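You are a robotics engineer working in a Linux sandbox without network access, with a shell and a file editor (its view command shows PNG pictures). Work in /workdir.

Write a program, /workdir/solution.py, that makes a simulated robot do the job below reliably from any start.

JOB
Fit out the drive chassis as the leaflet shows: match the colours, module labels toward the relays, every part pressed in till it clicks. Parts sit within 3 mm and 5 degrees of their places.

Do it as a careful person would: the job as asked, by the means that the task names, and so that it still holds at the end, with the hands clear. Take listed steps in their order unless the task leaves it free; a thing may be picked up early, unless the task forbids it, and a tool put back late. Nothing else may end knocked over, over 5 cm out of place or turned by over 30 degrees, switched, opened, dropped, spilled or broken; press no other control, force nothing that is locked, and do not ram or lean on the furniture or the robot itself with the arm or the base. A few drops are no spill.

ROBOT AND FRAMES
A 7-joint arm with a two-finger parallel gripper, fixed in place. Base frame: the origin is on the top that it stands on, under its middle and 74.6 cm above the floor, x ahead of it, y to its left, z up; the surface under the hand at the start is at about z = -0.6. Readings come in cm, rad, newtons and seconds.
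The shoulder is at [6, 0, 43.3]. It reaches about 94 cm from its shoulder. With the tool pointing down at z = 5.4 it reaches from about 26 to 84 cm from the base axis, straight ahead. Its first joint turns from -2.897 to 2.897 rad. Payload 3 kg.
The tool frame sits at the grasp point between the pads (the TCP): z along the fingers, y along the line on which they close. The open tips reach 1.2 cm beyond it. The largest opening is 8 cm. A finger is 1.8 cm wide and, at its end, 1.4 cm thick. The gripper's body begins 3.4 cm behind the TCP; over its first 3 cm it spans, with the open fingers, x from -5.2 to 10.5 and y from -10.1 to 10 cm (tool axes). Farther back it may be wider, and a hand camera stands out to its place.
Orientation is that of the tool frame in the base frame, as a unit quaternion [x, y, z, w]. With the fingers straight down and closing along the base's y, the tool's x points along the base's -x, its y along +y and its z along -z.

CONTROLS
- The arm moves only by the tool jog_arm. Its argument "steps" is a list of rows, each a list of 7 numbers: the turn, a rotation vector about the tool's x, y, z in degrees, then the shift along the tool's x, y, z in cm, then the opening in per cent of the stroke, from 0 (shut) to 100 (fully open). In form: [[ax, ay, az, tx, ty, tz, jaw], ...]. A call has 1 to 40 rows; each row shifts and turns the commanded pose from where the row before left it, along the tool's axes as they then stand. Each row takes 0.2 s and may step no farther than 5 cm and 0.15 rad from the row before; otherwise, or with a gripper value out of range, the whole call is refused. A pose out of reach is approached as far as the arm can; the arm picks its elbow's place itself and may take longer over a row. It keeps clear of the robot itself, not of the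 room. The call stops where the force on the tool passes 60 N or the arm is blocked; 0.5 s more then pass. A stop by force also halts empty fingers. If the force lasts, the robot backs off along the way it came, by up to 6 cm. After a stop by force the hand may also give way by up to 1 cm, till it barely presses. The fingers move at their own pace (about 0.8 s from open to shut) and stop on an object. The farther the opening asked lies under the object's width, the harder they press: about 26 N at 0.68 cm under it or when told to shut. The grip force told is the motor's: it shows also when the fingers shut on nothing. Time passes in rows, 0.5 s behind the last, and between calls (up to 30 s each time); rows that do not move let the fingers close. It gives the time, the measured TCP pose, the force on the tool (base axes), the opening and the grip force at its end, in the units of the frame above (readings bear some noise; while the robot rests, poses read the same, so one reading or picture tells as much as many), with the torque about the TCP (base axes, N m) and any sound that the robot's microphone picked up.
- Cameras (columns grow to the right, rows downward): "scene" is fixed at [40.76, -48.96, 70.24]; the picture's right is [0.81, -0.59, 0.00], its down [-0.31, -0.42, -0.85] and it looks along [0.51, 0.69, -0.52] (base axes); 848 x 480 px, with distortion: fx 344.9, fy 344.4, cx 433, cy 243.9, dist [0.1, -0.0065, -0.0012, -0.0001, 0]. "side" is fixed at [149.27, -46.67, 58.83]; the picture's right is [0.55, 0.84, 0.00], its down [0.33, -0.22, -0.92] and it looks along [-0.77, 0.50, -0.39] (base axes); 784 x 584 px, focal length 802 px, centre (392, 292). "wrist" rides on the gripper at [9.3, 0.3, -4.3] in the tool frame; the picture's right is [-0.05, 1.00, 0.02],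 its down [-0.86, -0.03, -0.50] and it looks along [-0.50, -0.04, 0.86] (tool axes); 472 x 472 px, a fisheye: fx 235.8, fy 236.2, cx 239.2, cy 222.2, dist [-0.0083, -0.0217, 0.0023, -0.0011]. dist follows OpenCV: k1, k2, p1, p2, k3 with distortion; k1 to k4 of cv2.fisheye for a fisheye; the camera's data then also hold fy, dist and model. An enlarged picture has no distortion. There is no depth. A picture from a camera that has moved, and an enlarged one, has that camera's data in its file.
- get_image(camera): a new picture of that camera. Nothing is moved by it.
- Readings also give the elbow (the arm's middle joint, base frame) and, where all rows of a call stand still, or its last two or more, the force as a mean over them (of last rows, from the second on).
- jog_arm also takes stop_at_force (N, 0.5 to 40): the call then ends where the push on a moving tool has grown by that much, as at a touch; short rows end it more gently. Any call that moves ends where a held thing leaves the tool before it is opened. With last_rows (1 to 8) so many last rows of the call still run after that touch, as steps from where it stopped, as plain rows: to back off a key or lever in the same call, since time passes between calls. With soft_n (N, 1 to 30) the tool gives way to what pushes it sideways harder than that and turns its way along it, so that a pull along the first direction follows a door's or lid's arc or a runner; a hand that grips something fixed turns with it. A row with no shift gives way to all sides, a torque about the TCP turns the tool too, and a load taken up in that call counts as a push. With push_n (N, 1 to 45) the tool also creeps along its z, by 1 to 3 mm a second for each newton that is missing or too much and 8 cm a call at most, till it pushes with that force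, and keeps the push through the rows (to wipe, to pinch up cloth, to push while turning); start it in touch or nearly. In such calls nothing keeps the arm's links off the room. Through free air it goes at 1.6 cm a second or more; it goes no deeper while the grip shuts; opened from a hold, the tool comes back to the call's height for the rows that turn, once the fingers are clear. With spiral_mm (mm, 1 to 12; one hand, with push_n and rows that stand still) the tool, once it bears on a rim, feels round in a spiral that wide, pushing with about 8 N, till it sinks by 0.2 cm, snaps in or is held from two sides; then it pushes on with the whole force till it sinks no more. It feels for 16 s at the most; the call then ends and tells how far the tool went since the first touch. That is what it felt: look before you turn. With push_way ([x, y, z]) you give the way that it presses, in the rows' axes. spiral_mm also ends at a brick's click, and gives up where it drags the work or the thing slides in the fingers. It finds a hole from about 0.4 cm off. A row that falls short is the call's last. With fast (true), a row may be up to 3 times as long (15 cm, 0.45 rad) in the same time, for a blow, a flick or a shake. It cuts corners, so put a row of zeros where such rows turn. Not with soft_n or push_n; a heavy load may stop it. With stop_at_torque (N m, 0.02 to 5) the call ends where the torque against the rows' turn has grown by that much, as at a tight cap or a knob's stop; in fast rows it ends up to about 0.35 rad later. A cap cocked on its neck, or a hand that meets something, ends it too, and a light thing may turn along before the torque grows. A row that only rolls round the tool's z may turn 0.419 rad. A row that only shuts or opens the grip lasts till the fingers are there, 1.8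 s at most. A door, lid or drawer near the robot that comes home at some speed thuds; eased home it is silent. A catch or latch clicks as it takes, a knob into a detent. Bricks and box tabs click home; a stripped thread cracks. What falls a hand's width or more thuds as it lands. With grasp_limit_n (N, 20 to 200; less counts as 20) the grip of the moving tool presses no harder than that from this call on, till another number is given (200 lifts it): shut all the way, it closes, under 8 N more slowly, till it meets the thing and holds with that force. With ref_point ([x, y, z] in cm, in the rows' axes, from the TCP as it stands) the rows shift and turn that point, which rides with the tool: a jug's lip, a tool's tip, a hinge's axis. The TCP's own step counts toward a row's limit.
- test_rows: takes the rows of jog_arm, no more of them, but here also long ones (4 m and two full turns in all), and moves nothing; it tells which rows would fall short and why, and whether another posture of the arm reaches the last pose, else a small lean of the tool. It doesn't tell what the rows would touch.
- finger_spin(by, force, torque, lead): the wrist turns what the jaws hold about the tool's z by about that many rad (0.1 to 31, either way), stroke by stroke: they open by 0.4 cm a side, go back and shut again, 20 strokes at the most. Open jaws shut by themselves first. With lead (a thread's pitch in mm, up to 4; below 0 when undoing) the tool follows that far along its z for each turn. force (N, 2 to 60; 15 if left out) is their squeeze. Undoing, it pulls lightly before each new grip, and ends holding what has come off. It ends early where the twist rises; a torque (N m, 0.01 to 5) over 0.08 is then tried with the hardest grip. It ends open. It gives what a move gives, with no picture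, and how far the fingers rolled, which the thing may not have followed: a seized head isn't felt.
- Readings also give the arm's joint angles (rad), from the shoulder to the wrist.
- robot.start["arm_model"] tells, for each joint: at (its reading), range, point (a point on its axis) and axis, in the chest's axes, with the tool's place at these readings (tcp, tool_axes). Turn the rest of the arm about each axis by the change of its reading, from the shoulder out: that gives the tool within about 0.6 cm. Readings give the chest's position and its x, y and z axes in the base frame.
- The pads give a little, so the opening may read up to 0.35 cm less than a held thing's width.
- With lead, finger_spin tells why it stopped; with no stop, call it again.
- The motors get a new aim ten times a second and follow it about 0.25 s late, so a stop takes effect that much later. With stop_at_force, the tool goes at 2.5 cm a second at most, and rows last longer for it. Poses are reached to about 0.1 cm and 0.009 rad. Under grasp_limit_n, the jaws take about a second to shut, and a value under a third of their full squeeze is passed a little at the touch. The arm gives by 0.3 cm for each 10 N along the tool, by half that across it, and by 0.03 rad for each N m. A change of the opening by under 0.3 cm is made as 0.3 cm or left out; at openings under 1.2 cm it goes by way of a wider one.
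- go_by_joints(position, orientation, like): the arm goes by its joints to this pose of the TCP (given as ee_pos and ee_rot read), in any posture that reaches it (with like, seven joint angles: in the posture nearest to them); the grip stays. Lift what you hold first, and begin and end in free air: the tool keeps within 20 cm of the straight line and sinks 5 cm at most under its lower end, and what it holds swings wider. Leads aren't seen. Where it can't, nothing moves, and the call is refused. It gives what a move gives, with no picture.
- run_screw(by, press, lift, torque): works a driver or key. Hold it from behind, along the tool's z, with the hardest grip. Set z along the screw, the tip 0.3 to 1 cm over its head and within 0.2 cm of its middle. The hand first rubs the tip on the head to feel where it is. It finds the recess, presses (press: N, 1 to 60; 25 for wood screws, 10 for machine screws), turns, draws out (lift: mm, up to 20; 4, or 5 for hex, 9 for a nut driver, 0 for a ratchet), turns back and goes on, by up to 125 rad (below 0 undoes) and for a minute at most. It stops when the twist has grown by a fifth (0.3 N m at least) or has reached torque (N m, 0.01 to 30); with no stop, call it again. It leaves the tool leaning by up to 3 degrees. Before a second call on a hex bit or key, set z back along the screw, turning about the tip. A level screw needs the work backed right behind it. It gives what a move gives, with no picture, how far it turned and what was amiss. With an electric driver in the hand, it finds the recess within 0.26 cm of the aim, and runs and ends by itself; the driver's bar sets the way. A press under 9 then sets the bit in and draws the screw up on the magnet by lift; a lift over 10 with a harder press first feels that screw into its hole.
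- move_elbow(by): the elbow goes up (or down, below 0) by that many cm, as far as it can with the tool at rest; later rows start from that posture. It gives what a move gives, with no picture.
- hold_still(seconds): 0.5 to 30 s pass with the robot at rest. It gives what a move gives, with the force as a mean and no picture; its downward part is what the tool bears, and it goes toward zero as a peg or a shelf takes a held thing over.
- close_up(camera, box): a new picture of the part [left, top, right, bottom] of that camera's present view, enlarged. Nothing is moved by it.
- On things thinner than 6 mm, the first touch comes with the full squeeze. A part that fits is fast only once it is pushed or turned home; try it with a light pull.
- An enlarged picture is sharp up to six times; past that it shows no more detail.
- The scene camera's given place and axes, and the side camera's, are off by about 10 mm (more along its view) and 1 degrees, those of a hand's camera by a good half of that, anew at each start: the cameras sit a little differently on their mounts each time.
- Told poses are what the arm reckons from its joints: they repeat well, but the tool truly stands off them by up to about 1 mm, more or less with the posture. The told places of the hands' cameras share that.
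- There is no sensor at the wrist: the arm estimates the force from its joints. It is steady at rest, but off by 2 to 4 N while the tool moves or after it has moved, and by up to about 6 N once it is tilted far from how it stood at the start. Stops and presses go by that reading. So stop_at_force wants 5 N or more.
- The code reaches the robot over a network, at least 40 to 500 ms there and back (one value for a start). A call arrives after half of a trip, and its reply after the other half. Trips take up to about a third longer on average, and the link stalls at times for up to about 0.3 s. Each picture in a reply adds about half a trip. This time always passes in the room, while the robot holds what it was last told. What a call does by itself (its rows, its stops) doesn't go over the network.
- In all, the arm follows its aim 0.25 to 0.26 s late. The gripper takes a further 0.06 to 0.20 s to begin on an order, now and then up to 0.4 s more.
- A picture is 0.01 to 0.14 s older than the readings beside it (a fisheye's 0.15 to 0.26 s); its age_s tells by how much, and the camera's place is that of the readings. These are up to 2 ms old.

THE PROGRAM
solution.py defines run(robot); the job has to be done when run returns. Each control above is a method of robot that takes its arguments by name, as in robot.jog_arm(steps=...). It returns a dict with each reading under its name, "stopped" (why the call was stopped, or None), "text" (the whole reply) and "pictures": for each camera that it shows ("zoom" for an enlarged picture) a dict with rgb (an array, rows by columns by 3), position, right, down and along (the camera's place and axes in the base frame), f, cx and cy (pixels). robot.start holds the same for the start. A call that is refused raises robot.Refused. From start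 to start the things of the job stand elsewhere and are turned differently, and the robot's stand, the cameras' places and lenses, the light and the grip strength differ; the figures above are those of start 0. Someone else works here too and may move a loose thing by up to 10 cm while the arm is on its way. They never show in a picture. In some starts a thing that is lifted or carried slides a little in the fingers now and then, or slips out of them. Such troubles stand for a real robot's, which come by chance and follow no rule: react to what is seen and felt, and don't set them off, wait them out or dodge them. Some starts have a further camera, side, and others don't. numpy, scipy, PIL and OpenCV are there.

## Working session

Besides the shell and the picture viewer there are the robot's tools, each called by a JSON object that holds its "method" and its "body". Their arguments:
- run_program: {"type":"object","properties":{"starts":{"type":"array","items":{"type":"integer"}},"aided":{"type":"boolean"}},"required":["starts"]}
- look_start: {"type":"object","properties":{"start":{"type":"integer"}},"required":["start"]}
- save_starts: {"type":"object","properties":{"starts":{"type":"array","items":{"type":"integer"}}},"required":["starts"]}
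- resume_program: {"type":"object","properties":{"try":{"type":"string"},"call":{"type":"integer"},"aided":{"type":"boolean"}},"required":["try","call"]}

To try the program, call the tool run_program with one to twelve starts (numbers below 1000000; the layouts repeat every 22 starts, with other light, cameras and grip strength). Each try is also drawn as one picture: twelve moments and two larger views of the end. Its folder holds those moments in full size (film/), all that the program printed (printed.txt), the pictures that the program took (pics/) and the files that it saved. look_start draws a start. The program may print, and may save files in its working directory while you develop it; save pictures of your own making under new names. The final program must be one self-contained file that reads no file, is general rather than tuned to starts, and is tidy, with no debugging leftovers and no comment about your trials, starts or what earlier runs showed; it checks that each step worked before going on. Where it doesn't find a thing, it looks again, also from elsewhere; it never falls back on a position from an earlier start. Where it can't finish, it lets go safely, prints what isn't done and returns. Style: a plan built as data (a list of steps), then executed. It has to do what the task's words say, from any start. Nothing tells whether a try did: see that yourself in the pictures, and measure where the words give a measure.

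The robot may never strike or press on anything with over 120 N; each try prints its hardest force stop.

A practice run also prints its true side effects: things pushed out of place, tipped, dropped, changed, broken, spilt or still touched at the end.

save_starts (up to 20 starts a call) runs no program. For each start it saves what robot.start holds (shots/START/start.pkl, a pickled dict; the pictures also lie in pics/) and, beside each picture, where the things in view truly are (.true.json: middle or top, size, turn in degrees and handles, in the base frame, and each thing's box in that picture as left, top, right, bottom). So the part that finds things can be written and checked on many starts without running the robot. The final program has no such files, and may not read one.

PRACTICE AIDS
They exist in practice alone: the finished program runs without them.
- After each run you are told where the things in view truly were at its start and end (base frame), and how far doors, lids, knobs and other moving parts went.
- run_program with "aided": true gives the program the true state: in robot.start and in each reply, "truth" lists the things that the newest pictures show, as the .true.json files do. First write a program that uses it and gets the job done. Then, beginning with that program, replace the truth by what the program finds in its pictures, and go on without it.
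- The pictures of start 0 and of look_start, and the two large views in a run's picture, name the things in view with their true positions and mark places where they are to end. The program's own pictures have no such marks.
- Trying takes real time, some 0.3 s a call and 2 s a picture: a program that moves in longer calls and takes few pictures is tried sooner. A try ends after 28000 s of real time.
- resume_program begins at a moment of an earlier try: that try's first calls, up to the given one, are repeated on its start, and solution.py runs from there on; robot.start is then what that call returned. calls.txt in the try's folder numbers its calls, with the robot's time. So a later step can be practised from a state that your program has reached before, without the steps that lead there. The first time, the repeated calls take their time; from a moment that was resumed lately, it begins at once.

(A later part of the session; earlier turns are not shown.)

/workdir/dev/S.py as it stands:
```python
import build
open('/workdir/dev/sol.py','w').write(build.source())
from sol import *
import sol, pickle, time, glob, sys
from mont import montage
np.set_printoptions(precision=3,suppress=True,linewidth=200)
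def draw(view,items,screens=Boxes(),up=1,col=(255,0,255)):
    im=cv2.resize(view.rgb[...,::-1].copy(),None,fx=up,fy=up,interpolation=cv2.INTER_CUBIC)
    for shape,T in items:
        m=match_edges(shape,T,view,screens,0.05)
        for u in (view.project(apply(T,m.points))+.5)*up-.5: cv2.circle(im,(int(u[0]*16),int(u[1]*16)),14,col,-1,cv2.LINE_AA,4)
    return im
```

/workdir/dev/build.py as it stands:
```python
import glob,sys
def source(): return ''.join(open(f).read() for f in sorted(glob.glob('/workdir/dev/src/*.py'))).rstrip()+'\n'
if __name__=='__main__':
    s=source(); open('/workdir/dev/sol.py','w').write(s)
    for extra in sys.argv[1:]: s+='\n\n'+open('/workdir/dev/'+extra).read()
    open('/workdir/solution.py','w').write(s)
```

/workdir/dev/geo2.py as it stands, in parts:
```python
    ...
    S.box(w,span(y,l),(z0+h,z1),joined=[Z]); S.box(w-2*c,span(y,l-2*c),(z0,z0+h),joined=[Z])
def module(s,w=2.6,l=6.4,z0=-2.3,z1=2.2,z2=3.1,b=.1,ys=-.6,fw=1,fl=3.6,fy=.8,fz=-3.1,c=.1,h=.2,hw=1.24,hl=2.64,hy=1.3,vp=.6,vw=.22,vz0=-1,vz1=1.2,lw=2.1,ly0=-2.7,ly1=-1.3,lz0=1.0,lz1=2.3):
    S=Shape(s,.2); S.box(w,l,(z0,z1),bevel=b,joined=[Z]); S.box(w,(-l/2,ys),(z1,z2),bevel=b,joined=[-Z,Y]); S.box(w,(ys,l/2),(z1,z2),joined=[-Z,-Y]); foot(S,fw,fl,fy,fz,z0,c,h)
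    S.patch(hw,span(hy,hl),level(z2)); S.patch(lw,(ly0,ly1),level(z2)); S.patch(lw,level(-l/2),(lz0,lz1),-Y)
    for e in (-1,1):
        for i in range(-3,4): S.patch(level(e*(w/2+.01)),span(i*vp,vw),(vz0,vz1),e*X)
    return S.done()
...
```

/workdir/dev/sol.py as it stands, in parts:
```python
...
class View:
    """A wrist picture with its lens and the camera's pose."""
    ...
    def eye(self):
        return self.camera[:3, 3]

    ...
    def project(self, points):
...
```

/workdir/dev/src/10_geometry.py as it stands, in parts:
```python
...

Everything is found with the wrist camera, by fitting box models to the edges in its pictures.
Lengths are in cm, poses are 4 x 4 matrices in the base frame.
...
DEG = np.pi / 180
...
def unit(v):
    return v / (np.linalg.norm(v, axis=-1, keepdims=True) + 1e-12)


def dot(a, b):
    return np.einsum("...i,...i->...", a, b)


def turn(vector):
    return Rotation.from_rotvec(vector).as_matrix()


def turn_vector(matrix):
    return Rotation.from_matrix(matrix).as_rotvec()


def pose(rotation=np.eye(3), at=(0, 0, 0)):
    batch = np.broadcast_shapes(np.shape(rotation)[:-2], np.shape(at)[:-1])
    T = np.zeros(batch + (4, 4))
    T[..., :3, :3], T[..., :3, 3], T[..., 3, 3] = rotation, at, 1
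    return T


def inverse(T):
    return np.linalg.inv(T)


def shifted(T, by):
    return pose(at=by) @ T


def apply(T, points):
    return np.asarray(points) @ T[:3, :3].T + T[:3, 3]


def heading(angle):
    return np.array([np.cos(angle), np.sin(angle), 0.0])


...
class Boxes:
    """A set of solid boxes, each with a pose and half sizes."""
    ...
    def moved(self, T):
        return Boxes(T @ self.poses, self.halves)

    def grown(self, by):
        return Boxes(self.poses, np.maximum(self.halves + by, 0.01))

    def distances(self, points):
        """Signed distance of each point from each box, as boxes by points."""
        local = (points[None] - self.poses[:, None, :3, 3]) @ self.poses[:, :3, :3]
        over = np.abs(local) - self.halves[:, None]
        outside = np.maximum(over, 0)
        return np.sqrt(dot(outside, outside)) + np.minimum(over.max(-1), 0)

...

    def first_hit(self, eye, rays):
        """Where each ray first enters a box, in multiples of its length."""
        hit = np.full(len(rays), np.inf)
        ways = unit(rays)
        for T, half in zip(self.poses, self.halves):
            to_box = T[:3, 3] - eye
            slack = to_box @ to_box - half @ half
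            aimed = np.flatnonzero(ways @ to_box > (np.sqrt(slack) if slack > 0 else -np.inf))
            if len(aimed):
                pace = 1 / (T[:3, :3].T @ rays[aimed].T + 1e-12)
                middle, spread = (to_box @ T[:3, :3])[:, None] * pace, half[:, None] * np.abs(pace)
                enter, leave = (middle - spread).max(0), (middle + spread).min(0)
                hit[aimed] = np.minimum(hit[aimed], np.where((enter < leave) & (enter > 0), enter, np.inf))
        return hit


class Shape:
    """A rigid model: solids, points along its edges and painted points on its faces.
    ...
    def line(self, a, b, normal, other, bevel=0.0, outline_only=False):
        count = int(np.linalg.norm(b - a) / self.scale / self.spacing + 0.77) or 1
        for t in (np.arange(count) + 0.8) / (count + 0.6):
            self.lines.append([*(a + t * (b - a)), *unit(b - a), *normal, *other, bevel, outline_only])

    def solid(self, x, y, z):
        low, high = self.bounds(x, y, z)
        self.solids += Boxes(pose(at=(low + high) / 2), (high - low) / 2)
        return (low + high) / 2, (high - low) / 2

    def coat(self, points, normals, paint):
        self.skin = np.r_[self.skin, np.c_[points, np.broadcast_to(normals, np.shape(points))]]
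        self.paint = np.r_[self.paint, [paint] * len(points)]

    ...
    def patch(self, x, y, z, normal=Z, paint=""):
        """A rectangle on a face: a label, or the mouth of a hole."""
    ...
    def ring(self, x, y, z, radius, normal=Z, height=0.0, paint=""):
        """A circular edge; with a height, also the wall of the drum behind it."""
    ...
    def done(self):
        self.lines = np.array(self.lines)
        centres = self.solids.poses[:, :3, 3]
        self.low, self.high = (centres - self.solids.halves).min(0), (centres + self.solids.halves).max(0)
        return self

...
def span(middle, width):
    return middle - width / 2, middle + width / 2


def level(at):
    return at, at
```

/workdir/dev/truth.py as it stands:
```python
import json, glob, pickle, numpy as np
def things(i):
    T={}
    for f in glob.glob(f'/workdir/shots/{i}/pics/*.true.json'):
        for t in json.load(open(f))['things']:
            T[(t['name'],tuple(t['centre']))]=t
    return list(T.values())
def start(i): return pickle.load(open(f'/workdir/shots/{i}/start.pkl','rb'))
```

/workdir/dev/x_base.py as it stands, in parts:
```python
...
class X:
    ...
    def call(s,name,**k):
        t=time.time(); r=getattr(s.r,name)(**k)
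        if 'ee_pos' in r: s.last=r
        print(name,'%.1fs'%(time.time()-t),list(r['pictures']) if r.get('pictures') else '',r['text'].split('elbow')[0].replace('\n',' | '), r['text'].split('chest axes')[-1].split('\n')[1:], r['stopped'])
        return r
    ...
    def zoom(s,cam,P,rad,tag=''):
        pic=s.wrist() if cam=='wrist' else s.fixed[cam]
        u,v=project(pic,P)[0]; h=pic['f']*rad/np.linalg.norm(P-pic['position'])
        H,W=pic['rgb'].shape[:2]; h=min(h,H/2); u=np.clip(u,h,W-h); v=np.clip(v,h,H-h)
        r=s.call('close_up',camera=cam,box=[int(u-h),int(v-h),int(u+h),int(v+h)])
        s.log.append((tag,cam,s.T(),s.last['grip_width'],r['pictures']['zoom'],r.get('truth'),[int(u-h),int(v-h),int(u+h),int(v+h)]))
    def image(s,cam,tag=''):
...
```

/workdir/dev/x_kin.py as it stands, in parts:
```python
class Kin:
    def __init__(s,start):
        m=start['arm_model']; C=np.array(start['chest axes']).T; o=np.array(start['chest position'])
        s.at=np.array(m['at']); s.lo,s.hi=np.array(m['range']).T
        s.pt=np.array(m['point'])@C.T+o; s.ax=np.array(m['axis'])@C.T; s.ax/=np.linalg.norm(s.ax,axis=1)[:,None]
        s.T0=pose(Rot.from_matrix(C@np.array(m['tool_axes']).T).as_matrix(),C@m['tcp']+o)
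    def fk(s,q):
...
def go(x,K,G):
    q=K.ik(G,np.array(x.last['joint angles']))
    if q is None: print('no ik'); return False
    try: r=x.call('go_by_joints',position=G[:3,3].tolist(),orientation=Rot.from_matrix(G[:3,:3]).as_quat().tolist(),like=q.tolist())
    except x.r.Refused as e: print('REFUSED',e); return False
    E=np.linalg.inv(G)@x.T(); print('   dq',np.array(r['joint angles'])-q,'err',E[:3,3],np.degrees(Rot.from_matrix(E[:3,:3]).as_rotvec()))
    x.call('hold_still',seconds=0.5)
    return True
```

View /workdir/pics/m1.png

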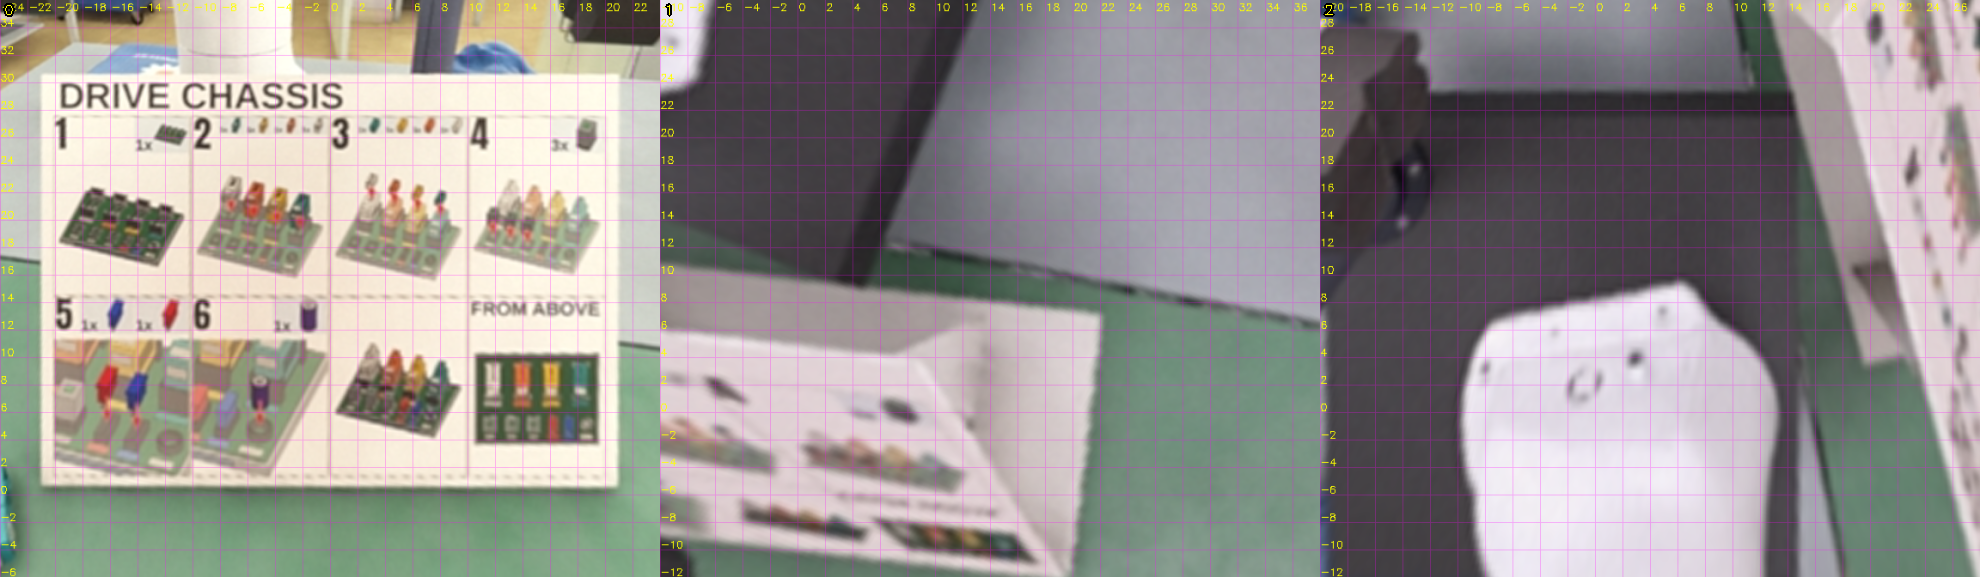

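```bash
cd /workdir/dev; sed -i 's/span(i\*vp,vw)/span(vc+i*vp,vw)/; s/vp=.6,/vp=.6,vc=-.07,/; s/z0=-2.3,z1=2.2,z2=3.1/z0=-2.22,z1=2.2,z2=3.1/; s/lz0=1.0,lz1=2.3/lz0=1.05,lz1=2.45/' geo2.py; python3 geo2.py | grep "'vp'"
python3 - <<'EOF'
s=open('src/10_geometry.py').read()
s=s.replace('''    def first_hit(self, eye, rays):''','''    def clearance(self, poses, halves, enough=3.0):
        """How far other boxes stay from these, by their separating axes; at most enough."""
        batch = poses.shape[:-2]
        poses, halves = poses.reshape(-1, 4, 4), np.broadcast_to(halves, batch + (3,)).reshape(-1, 3)
        room = np.full(len(poses), enough)
        reach = dot(np.abs(poses[:, :3, :3]), halves[:, None]) + enough
        for T, half in zip(self.poses, self.halves):
            apart = poses[:, :3, 3] - T[:3, 3]
            close = np.flatnonzero((np.abs(apart) < reach + np.abs(T[:3, :3]) @ half).all(1) & (room > -0.5))
            if not len(close):
                continue
            R, t, size = T[:3, :3].T @ poses[close, :3, :3], apart[close] @ T[:3, :3], halves[close]
            A, i, j = np.abs(R), [1, 2, 0], [2, 0, 1]
            own = np.abs(t) - half - dot(A, size[:, None])
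            other = np.abs((t[:, None] @ R)[:, 0]) - size - half @ A
            crossed = (np.abs(t[:, j, None] * R[:, i] - t[:, i, None] * R[:, j])
                       - half[i, None] * A[:, j] - half[j, None] * A[:, i]
                       - size[:, None, i] * A[:, :, j] - size[:, None, j] * A[:, :, i])
            crossed = np.where(A < 0.995, crossed / np.sqrt(np.maximum(1 - A ** 2, 1e-3)), -np.inf)
            room[close] = np.minimum(room[close], np.c_[own, other, crossed.reshape(-1, 9)].max(1))
        return room.reshape(batch)

    def first_hit(self, eye, rays):''')
open('src/10_geometry.py','w').write(s)
EOF
cat > src/20_shapes.py <<'EOF'
# ---------------------------------------------------------------- the things of the job

BOARD_TOP, TRAY_TOP = 1.6, 2.0
MODULE_X, MODULE_Y = (-8.4, -2.8, 2.8, 8.4), 3.6
RELAY_X, FUSE_X, BATTERY_X, FRONT_Y = (-9.0, -4.8, -0.6), (3.2, 6.2), 9.6, -4.8
PLUG_ON_MODULE = np.array([0, 1.3, 3.65])
MODULE_LABELS = [(x, -0.9, 3.4) for x in MODULE_X]
FUSE_LABELS = [(x, -7.3, 2.2) for x in FUSE_X]
LABELS = MODULE_LABELS + FUSE_LABELS + [(x, -7.3, 2.0) for x in RELAY_X] + [(BATTERY_X, -7.3, 2.4)]
FUSE_SLOTS = [(x, 7.0, 0.52, 2.53) for x in (-1.0, 3.5)]
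TRAY_SLOTS = {
    "module tray": [(x, y, 1.12, 3.73) for x in (-4.2, 4.2) for y in (-5.4, 7.0)],
    "plug tray": [(x, y, 1.12, 2.53) for x, y in ((-6, -9), (0, -9), (6, -9), (0, -1.2))]
    + [(x, y, 1.52, 2.13) for x, y in ((-6, -1.2), (6, -1.2), (-6, 7))] + FUSE_SLOTS,
}
LEAFLET_FACE = pose(turn(X * 60 * DEG), (0, 0, 0.5))
ROBOT_STAND = Boxes(pose(at=[(-4, 0, 3), (3, 0, 30)]), [(19.5, 22.5, 7.5), (10, 12, 22)])


def chassis_shape(scale):
    shape = Shape(scale, 0.4)
    shape.solid(24, 17.6, (0, 1.4))
    shape.box(23, 16.6, (1.4, BOARD_TOP), joined=[-Z])
    for x, y, width in LABELS:
        shape.patch(span(x, width), span(y, 1.12), level(BOARD_TOP))
    for x in MODULE_X:
        shape.box(span(x, 2.2), span(MODULE_Y, 6.56), (BOARD_TOP, 2.6), joined=[-Z, Y, -Y])
        shape.patch(span(x, 1.26), span(MODULE_Y + 0.8, 3.84), level(2.6))
        for end in (-1, 1):
            lip, wall, back = MODULE_Y + end * np.array([2.6, 3.28, 3.6])
            shape.box(span(x, 3.32), (wall, back), (BOARD_TOP, 4.55), joined=[-Z, Z, -end * Y])
            for side in (-1, 1):
                shape.box(span(x + side * 1.51, 0.3), (lip, wall), (BOARD_TOP, 4.55),
                          joined=[-Z, Z, end * Y, -side * X])
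    sockets = [(x, 2.4, 3.0, 1.66, 2.26, 2.48) for x in RELAY_X] + [(x, 1.4, 3.4, 0.65, 2.65, 2.68) for x in FUSE_X]
    for x, width, length, hole_width, hole_length, top in sockets:
        shape.box(span(x, width), span(FRONT_Y, length), (BOARD_TOP, top), joined=[-Z])
        shape.patch(span(x, hole_width), span(FRONT_Y, hole_length), level(top))
    shape.solid(span(BATTERY_X, 2.2), span(FRONT_Y, 2.2), (BOARD_TOP, 2.72))
    for radius in (0.91, 1.23):
        shape.ring(BATTERY_X, FRONT_Y, 2.72, radius)
    return shape.done()


def tray_shape(scale, name):
    shape = Shape(scale, 0.4)
    shape.box(20, 26, (0, TRAY_TOP), joined=[-Z])
    for x, y, width, length in TRAY_SLOTS[name]:
        shape.patch(span(x, width), span(y, length), level(TRAY_TOP))
    return shape.done()


def leaflet_shape():
    shape = Shape(1.0, 1.0)
    corners = apply(LEAFLET_FACE, [(-21, 0, 0), (21, 0, 0), (21, 30, 0), (-21, 30, 0)])
    for a, b in zip(corners, np.roll(corners, 1, 0)):
        shape.line(a, b, LEAFLET_FACE[:3, 2], LEAFLET_FACE[:3, 2])
    shape.solids = Boxes(LEAFLET_FACE @ pose(at=(0, 15, -0.3)), (21, 15.3, 0.3))
    shape.solid(42, (0, 19.3), (0, 0.4))
    for height in (5, 10, 15, 20):
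        shape.solid(30, (0.6 * height, 19.3), (0, height))
    return shape.done()


def part_shape(scale, kind):
    """Parts stand with z up, their thin side along x and a module's label toward -y."""
    shape = Shape(scale, 0.3 if kind == "module" else 0.15)

    def foot(width, y, low, high, paint):
        shape.box(width, y, (low + 0.18, high), paint, joined=[Z])
        shape.box(width - 0.2, (y[0] + 0.1, y[1] - 0.1), (low, low + 0.18), paint, joined=[Z])

    if kind == "module":
        shape.box(2.6, 6.4, (-2.22, 2.2), "body", 0.13, joined=[Z])
        shape.box(2.6, (-3.2, -0.6), (2.2, 3.1), "body", 0.13, joined=[-Z, Y])
        shape.box(2.6, (-0.6, 3.2), (2.2, 3.1), "body", joined=[-Z, -Y])
        foot(1.0, (-1.0, 2.6), -3.1, -2.22, "metal")
        shape.patch(1.26, span(1.3, 2.66), level(3.1), paint="mixed")
        shape.patch(2.1, (-2.7, -1.3), level(3.1), paint="mixed")
        shape.patch(2.1, level(-3.2), (1.05, 2.45), -Y, "mixed")
        for side, vent in itertools.product((-1, 1), range(-3, 4)):
            shape.patch(level(side * 1.31), span(0.6 * vent - 0.07, 0.22), (-1.0, 1.2), side * X, "mixed")
    elif kind == "plug":
        shape.box(1.6, 3.2, (-0.55, 1.35), "body", 0.12)
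        foot(1.0, (-1.2, 1.2), -1.35, -0.55, "black")
    elif kind == "relay":
        shape.box(2.1, 2.7, (-0.7, 2.08), "body", 0.13, joined=[-Z])
        shape.box(2.2, 2.8, (-1.3, -0.7), "black", 0.1)
        foot(1.4, (-1.0, 1.0), -2.1, -1.3, "metal")
        shape.patch(0.82, 0.82, level(2.11), paint="mixed")
    elif kind == "fuse":
        shape.box(0.9, 2.9, (-0.6, 1.2), "body", 0.1, joined=[Z])
        shape.box(1.2, 3.0, (1.2, 1.6), "body", 0.1)
        foot(0.4, (-1.2, 1.2), -1.6, -0.6, "metal")
    else:
        shape.solid(1.3, 1.3, (-1.6, 1.7))
        shape.ring(0, 0, 1.54, 0.84, Z, 3.08, "body")
        shape.ring(0, 0, -1.54, 0.84, -Z)
        shape.ring(0, 0, 1.7, 0.28)
        for end in (Z, -Z):
            shape.coat(scale * (1.6 * end + 0.45 * np.array([X, -X, Y, -Y])), end, "metal")
    return shape.done()


def hand_boxes(opening):
    """Fingertips, the fingers' shanks, the body, then what stands out of it; in the tool frame."""
    hand, inner = Shape(1.0, 1.0), opening / 2
    for x, y, z in ((1.8, (0, 1.4), (-0.7, 1.2)), (1.9, (0.7, 2.0), (-1.5, -0.7)), (2.1, (1.1, 2.6), (-3.4, -1.5))):
        for side in (-1, 1):
            hand.solid(x, side * (inner + np.array(y)), z)
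    hand.solid(4.2, 20.2, (-5.5, -3.4))
    hand.solid(5.8, 20.2, (-12.5, -5.5))
    hand.solid((-5.25, -2.9), 3.1, (-8.0, -4.4))
    hand.solid(8.8, 8.8, (-27, -10.5))
    hand.solid((0, 9), (-9, 0), (-16, -11))
    camera = Boxes([pose(turn(Y * -34 * DEG), (9.25, 0, -6.4)), pose(turn(Y * -25 * DEG), (5.7, 0, -8.1))],
                   [(1.2, 1.25, 1.2), (3.3, 0.6, 0.6)])
    return hand.solids + camera


EOF
cat > src/40_arm.py <<'EOF'
# ---------------------------------------------------------------- the arm

class Setback(Exception):
    """A step didn't go as planned; the scene has to be looked at again."""


class Kinematics:
    """Forward and inverse kinematics, for many postures at a time."""

    def __init__(self, start):
        model = start["arm_model"]
        chest = pose(np.array(start["chest axes"]).T, start["chest position"])
        self.zero = np.array(model["at"])
        self.low, self.high = np.array(model["range"]).T
        self.points = apply(chest, model["point"])
        self.axes = unit(np.array(model["axis"]) @ chest[:3, :3].T)
        self.tool = chest @ pose(np.array(model["tool_axes"]).T, model["tcp"])
        self.shoulder = self.points[1]

    def forward(self, q):
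        """Tool poses, and a point on each joint's axis and its direction."""
        T, points, axes = pose(at=np.zeros((len(q), 3))), [], []
        for point, axis, angle in zip(self.points, self.axes, (q - self.zero).T):
            points.append(T[:, :3, :3] @ point + T[:, :3, 3])
            axes.append(T[:, :3, :3] @ axis)
            K, angle = np.cross(np.eye(3), axis), angle[:, None, None]
            R = np.eye(3) + np.sin(angle) * K + (1 - np.cos(angle)) * (K @ K)
            T = T @ pose(R, point - R @ point)
        return T @ self.tool, np.stack(points, 1), np.stack(axes, 1)

    def jacobian(self, q):
        T, points, axes = self.forward(q)
        return T, np.concatenate([np.cross(axes, T[:, None, :3, 3] - points) / 30, axes], 2).transpose(0, 2, 1)

    def crowding(self, q):
        """How far each joint is into the last 0.6 rad of its range, with a sign."""
        return np.maximum(q - self.high + 0.6, 0) + np.minimum(q - self.low - 0.6, 0)

    def solve(self, targets, q, easing=14):
        """Postures for the targets, from the seeds q, and which of them reach."""
        q = np.array(np.broadcast_to(q, (len(targets), 7)))
        low, high = self.low + 0.1, self.high - 0.1
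        low[3] = 0.62
        for step in range(easing + 10):
            T, J = self.jacobian(q)
            error = np.c_[(targets[:, :3, 3] - T[:, :3, 3]) / 30,
                          turn_vector(targets[:, :3, :3] @ T[:, :3, :3].transpose(0, 2, 1))]
            ease = -(q * (0, 0, 0.35, 0, 0.08, 0, 0) + self.crowding(q))[..., None] * (step < easing)
            Jt = J.transpose(0, 2, 1)
            damping = np.eye(6) * (3e-3 if step < easing else 5e-4)
            change = (Jt @ np.linalg.solve(J @ Jt + damping, error[..., None] - J @ ease) + ease)[..., 0]
            q = np.clip(q + change / np.maximum(1, np.abs(change).max(1, keepdims=True) / 0.6), low, high)
        return q, np.linalg.norm(error, axis=1) < 3e-3

    def strain(self, q):
        """A cost for postures that are twisted, near a joint's end or nearly singular."""
        weakest = np.linalg.svd(self.jacobian(q)[1], compute_uv=False)[:, -1]
        return (0.6 * np.abs(q[:, 2]) + 0.3 * np.abs(q[:, 4]) + 5 * (self.crowding(q) ** 2).sum(1)
                + 8 * np.maximum(0.22 - weakest, 0))

    def seeds(self, targets):
        """Six postures to start from for each target."""
        way = targets[:, :3, 3] - 15 * targets[:, :3, 2] - self.shoulder
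        wrists = [(0, 0.4), (0, -2.2), (1.3, -0.8), (1.3, -2.8), (-1.3, 1.2), (-1.3, -1.2)]
        q = np.array([[(0, 0.5, 0, 2.0, roll, 0.8, spin) for roll, spin in wrists]] * len(targets))
        q[:, :, 0] = np.arctan2(way[:, 1], way[:, 0])[:, None]
        return q

    def link_room(self, q, obstacles):
        """How far the elbow, forearm and wrist stay from the obstacles."""
        _, points, axes = self.forward(q)
        elbow, wrist, along, across = points[:, 3], points[:, 5], axes[:, 4], axes[:, 5]
        balls = [(elbow, 9.0), (wrist, 5.5), (wrist + 7.5 * across, 6.0), (wrist + 8 * across - 8 * along, 4.5),
                 (wrist + 5 * across - 16 * along, 5.0), (wrist - 23 * along, 6.5), (wrist - 32 * along, 7.0)]
        return np.min([obstacles.distances(at).min(0) - radius for at, radius in balls], axis=0)

    def postures(self, targets, obstacles, near=None):
        """The easiest posture for each target and its cost, infinite where there is none."""
        seeds = self.seeds(targets)
        count = seeds.shape[1]
        q, reached = self.solve(np.repeat(targets, count, 0), seeds.reshape(-1, 7))
        cost = self.strain(q) + (0 if near is None else 0.05 * np.abs(q - near).sum(1))
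        cost = np.where(reached & (self.link_room(q, obstacles) > 1.0), cost, np.inf).reshape(-1, count)
        return q.reshape(-1, count, 7)[np.arange(len(cost)), cost.argmin(1)], cost.min(1)


def room_for(boxes, tools, obstacles, enough=3.0):
    """The clearance of each box that rides on the tool, for each of the tool's poses."""
    return obstacles.clearance(tools[..., None, :, :] @ boxes.poses, boxes.halves, enough)


class Arm:
    """Moves the robot and takes its wrist pictures."""

    STROKE = 8.0

    def __init__(self, robot):
        self.robot = robot
        self.model = Kinematics(robot.start)
        self.opening = self.STROKE
        self.load = Boxes()
        self.clicks = 0
        self.read(robot.start)
        self.aim = self.tool
        self.lens = View(robot.start["pictures"]["wrist"])
        self.told_mount = inverse(self.tool) @ self.lens.told
        self.mount_error = np.eye(4)

    @property
    def mount(self):
        return self.told_mount @ self.mount_error

    def read(self, reply):
        self.tool = pose(Rotation.from_quat(reply["ee_rot"]).as_matrix(), reply["ee_pos"])
        self.joints = np.array(reply["joint angles"])
        self.width = reply["grip_width"]
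        self.force = np.array(reply["force"])

    def command(self, name, goal, **arguments):
        """Sends a moving call. Gives why it was stopped, if it was."""
        try:
            reply = getattr(self.robot, name)(**arguments)
        except self.robot.Refused as refusal:
            raise Setback(f"a move was refused: {refusal}") from None
        self.read(reply)
        self.clicks += "click" in reply["text"]
        self.aim = self.tool if reply["stopped"] or goal is None else goal
        return reply["stopped"]

    def jog(self, goal, pace=1.5, **options):
        """A straight move of the commanded pose, at pace cm a row."""
        spin, way = turn_vector(self.aim[:3, :3].T @ goal[:3, :3]), goal[:3, 3] - self.aim[:3, 3]
        count = min(40, int(max(np.linalg.norm(way) / pace, np.linalg.norm(spin) / 0.1)) + 1)
        rows = [[*(spin / count / DEG), *(way / count @ self.aim[:3, :3] @ turn(spin * i / count)),
                 100 * self.opening / self.STROKE] for i in range(count)]
        return self.command("jog_arm", goal, steps=np.array(rows).tolist(), **options)

    def grip(self, opening):
        self.opening = float(np.clip(opening, 0, self.STROKE))
        self.jog(self.aim)

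    def settle(self):
        self.command("hold_still", self.aim, seconds=0.5)

    def route(self, goal, q, obstacles):
        """Postures that lead to q clear of the obstacles, or None."""
        riders = hand_boxes(max(self.width, self.opening)) + self.load

        def room(postures):
            tools = self.model.forward(postures)[0]
            return np.minimum(room_for(riders, tools, obstacles).min(1), self.model.link_room(postures, obstacles))

        ends = np.array([self.joints, q])
        at_ends = room(ends)

        def clear(a, b):
            postures = np.linspace(a, b, int(np.abs(a - b).max() / 0.025) + 2)
            from_ends = np.abs(postures[:, None] - ends).max(2)
            return (room(postures) > np.minimum(1.5, (at_ends - 0.15 + 2 * from_ends).min(1))).all()

        def raised(T, posture, height, outward):
            away = unit((T[:3, 3] - self.model.shoulder) * (1, 1, 0))
            found, reached = self.model.solve(shifted(T, Z * max(0, height - T[2, 3]) + outward * away)[None], posture, 3)
            return found[0] if reached[0] else posture

        if clear(*ends):
            return [q]
        top = max(self.tool[2, 3], goal[2, 3])
        for rise, outward in ((2, 0), (6, 0), (11, 0), (11, 8), (18, 5), (26, 5), (36, 5), (36, -6)):
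            first, last = raised(self.tool, self.joints, top + rise, outward), raised(goal, q, top + rise, outward)
            middle = (first + last) / 2
            middle = raised(self.model.forward(middle[None])[0][0], middle, top + rise, outward)
            for stops in ([last], [first], [first, last], [first, middle, last]):
                if all(clear(a, b) for a, b in zip([self.joints] + stops, stops + [q])):
                    return stops + [q]
        return None

    def travel(self, goal, obstacles, q=None):
        """Goes by the joints to the goal. Tells whether there was a way."""
        if q is None:
            found, cost = self.model.postures(goal[None], obstacles, self.joints)
            if np.isinf(cost[0]) or room_for(hand_boxes(self.width) + self.load, goal, obstacles).min() < 1.0:
                return False
            q = found[0]
        stops = self.route(goal, q, obstacles)
        for posture in stops or ():
            T = goal if posture is q else self.model.forward(posture[None])[0][0]
            why = self.command("go_by_joints", T, position=T[:3, 3].tolist(), like=posture.tolist(),
                               orientation=Rotation.from_matrix(T[:3, :3]).as_quat().tolist())
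            if why:
                raise Setback(why)
        return stops is not None

    def develop(self, picture):
        view = View(picture)
        view.camera = view.told @ self.mount_error
        hand = hand_boxes(self.width).moved(self.tool)
        view.hand = Boxes(hand.poses[:7], hand.halves[:7]).grown(0.1)
        return view

    def wide_view(self):
        return self.develop(self.robot.get_image(camera="wrist")["pictures"]["wrist"])

    def close_view(self, point, radius):
        """An enlarged picture of what lies within the radius of the point."""
        lens = self.lens
        lens.camera = self.tool @ self.mount
        half = max(30, lens.focal[0] * np.arctan2(radius, np.linalg.norm(point - lens.eye)))
        half = min(half, 0.55 * lens.focal[0])
        off = lens.project(point) - lens.centre
        while np.linalg.norm(np.abs(off) + half) > 0.92 * lens.focal[0]:
            off *= 0.95
        box = np.clip([lens.centre + off - half, lens.centre + off + half], 0, lens.size)
        reply = self.robot.close_up(camera="wrist", box=[int(v) for v in box.ravel()])
        return self.develop(reply["pictures"]["zoom"])

    def facing_down(self, point, yaw=0.0, pitch=0.0, roll=0.0):
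        """Tool axes over the point; at zero degrees the camera is on the robot's side."""
        inward = turn(Z * yaw * DEG) @ unit((self.model.shoulder - point) * (1, 1, 0))
        return np.column_stack([inward, np.cross(inward, Z), -Z]) @ turn(X * roll * DEG) @ turn(Y * pitch * DEG)

    def with_camera_at(self, eye, axes):
        return pose(axes, eye - axes @ self.mount[:3, 3])


EOF
cat > x3.py <<'EOF'
import pickle
def run(robot):
    arm=Arm(robot); out=[]
    low=ROBOT_STAND+Boxes(pose(at=(0,0,-5)),(200,200,5))
    rise=max(0,42-arm.tool[2,3]); arm.jog(shifted(arm.aim,Z*rise),4)
    unknown=ROBOT_STAND+Boxes(pose(at=(0,0,0)),(200,200,29))
    for az,yaw,pitch,r in [(-10,0,25,46),(22,0,25,46),(54,0,25,46),(86,0,25,46),(74,180,34,58),(44,180,34,58),(14,180,34,58),(-16,180,34,58)]:
        foot=arm.model.shoulder*(1,1,0); eye=foot+r*heading(az*DEG)+Z*52
        ok=arm.travel(arm.with_camera_at(eye,arm.facing_down(eye,yaw,pitch)),unknown)
        if not ok: print('no way',az,yaw); continue
        arm.settle()
        for v in [arm.wide_view()]+[arm.close_view(foot+d*heading(az*DEG),rad) for d,rad in ((40,20),(70,25))]:
            out.append(dict(v.__dict__,hand=None,tool=arm.tool,width=arm.width))
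    pickle.dump(out,open('survey.pkl','wb'))
EOF
python3 build.py x3.py; python3 - <<'EOF'
from S import *
import truth
class Fake:
    Refused=ValueError
    def __init__(s,i): s.start=truth.start(i); s.r=dict(s.start); s.K=Kinematics(s.start)
    def go_by_joints(s,position,orientation,like): s.r.update({'ee_pos':position,'ee_rot':orientation,'joint angles':like}); print(np.array(like),np.array(position)); return s.r
for i in (2,):
    arm=Arm(Fake(i)); unknown=ROBOT_STAND+Boxes(pose(at=(0,0,0)),(200,200,29))
    for az,yaw,pitch,r in [(-10,0,25,46),(86,0,25,46),(74,180,34,58),(44,180,34,58)]:
        foot=arm.model.shoulder*(1,1,0); eye=foot+r*heading(az*DEG)+Z*52
        t=time.time(); print(arm.travel(arm.with_camera_at(eye,arm.facing_down(eye,yaw,pitch)),unknown),time.time()-t)
EOF
```

```text
2 0.97; 3 0.94; 2 0.99; 2 0.95; {'w': 2.611, 'l': 6.404, 'z0': -2.208, 'z1': 2.215, 'b': 0.138, 'ys': -0.601, 'fw': 1.005, 'fl': 3.61, 'fy': 0.797, 'fz': -3.112, 'c': 0.1, 'h': 0.185, 'hw': 1.266, 'hl': 2.668, 'hy': 1.294, 'vp': 0.6, 'vc': -0.09, 'vw': 0.222, 'vz0': -1.011, 'vz1': 1.198, 'lw': 2.106, 'ly0': -2.706, 'ly1': -1.3, 'lz0': 1.018, 'lz1': 2.13} med 0.002311471963989342
[-0.179  0.179  0.006  1.748 -0.     1.651  0.001] [57.046 -8.935 44.764]
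True 0.016971588134765625
[ 1.497  0.179  0.006  1.748 -0.     1.651  0.001] [ 9.549 51.722 44.764]
True 0.01555490493774414
[ 1.362 -0.239 -0.077  2.548 -0.054  0.239 -3.104] [20.755 51.297 43.94 ]
True 0.015613079071044922
[ 0.839 -0.239 -0.077  2.548 -0.054  0.239 -3.104] [44.42  37.043 43.94 ]
True 0.015053272247314453
```

```bash
cd /workdir; ls; ls dev dev/src runs; wc -l dev/src/*.py dev/*.py
```

```text
dev
pics
runs
shots
solution.py
start0
dev:
D_007_start1.npy
D_007_start5.npy
S.py
ba.py
build.py
geo0.py
geo1.py
geo2.py
geo3.py
mont.py
sol.py
src
truth.py
x1.py
x2.py
x3.py
x_base.py
x_kin.py

dev/src:
10_geometry.py
20_shapes.py
30_view.py
40_arm.py

runs:
002_start1
004_start0
005_start1
006_start1
007_start1
007_start5
  223 dev/src/10_geometry.py
  120 dev/src/20_shapes.py
  134 dev/src/30_view.py
  225 dev/src/40_arm.py
   12 dev/S.py
   43 dev/ba.py
    6 dev/build.py
   15 dev/geo0.py
   55 dev/geo1.py
   59 dev/geo2.py
   23 dev/geo3.py
   18 dev/mont.py
  700 dev/sol.py
    8 dev/truth.py
   25 dev/x1.py
   31 dev/x2.py
   14 dev/x3.py
   53 dev/x_base.py
   39 dev/x_kin.py
 1803 total
```

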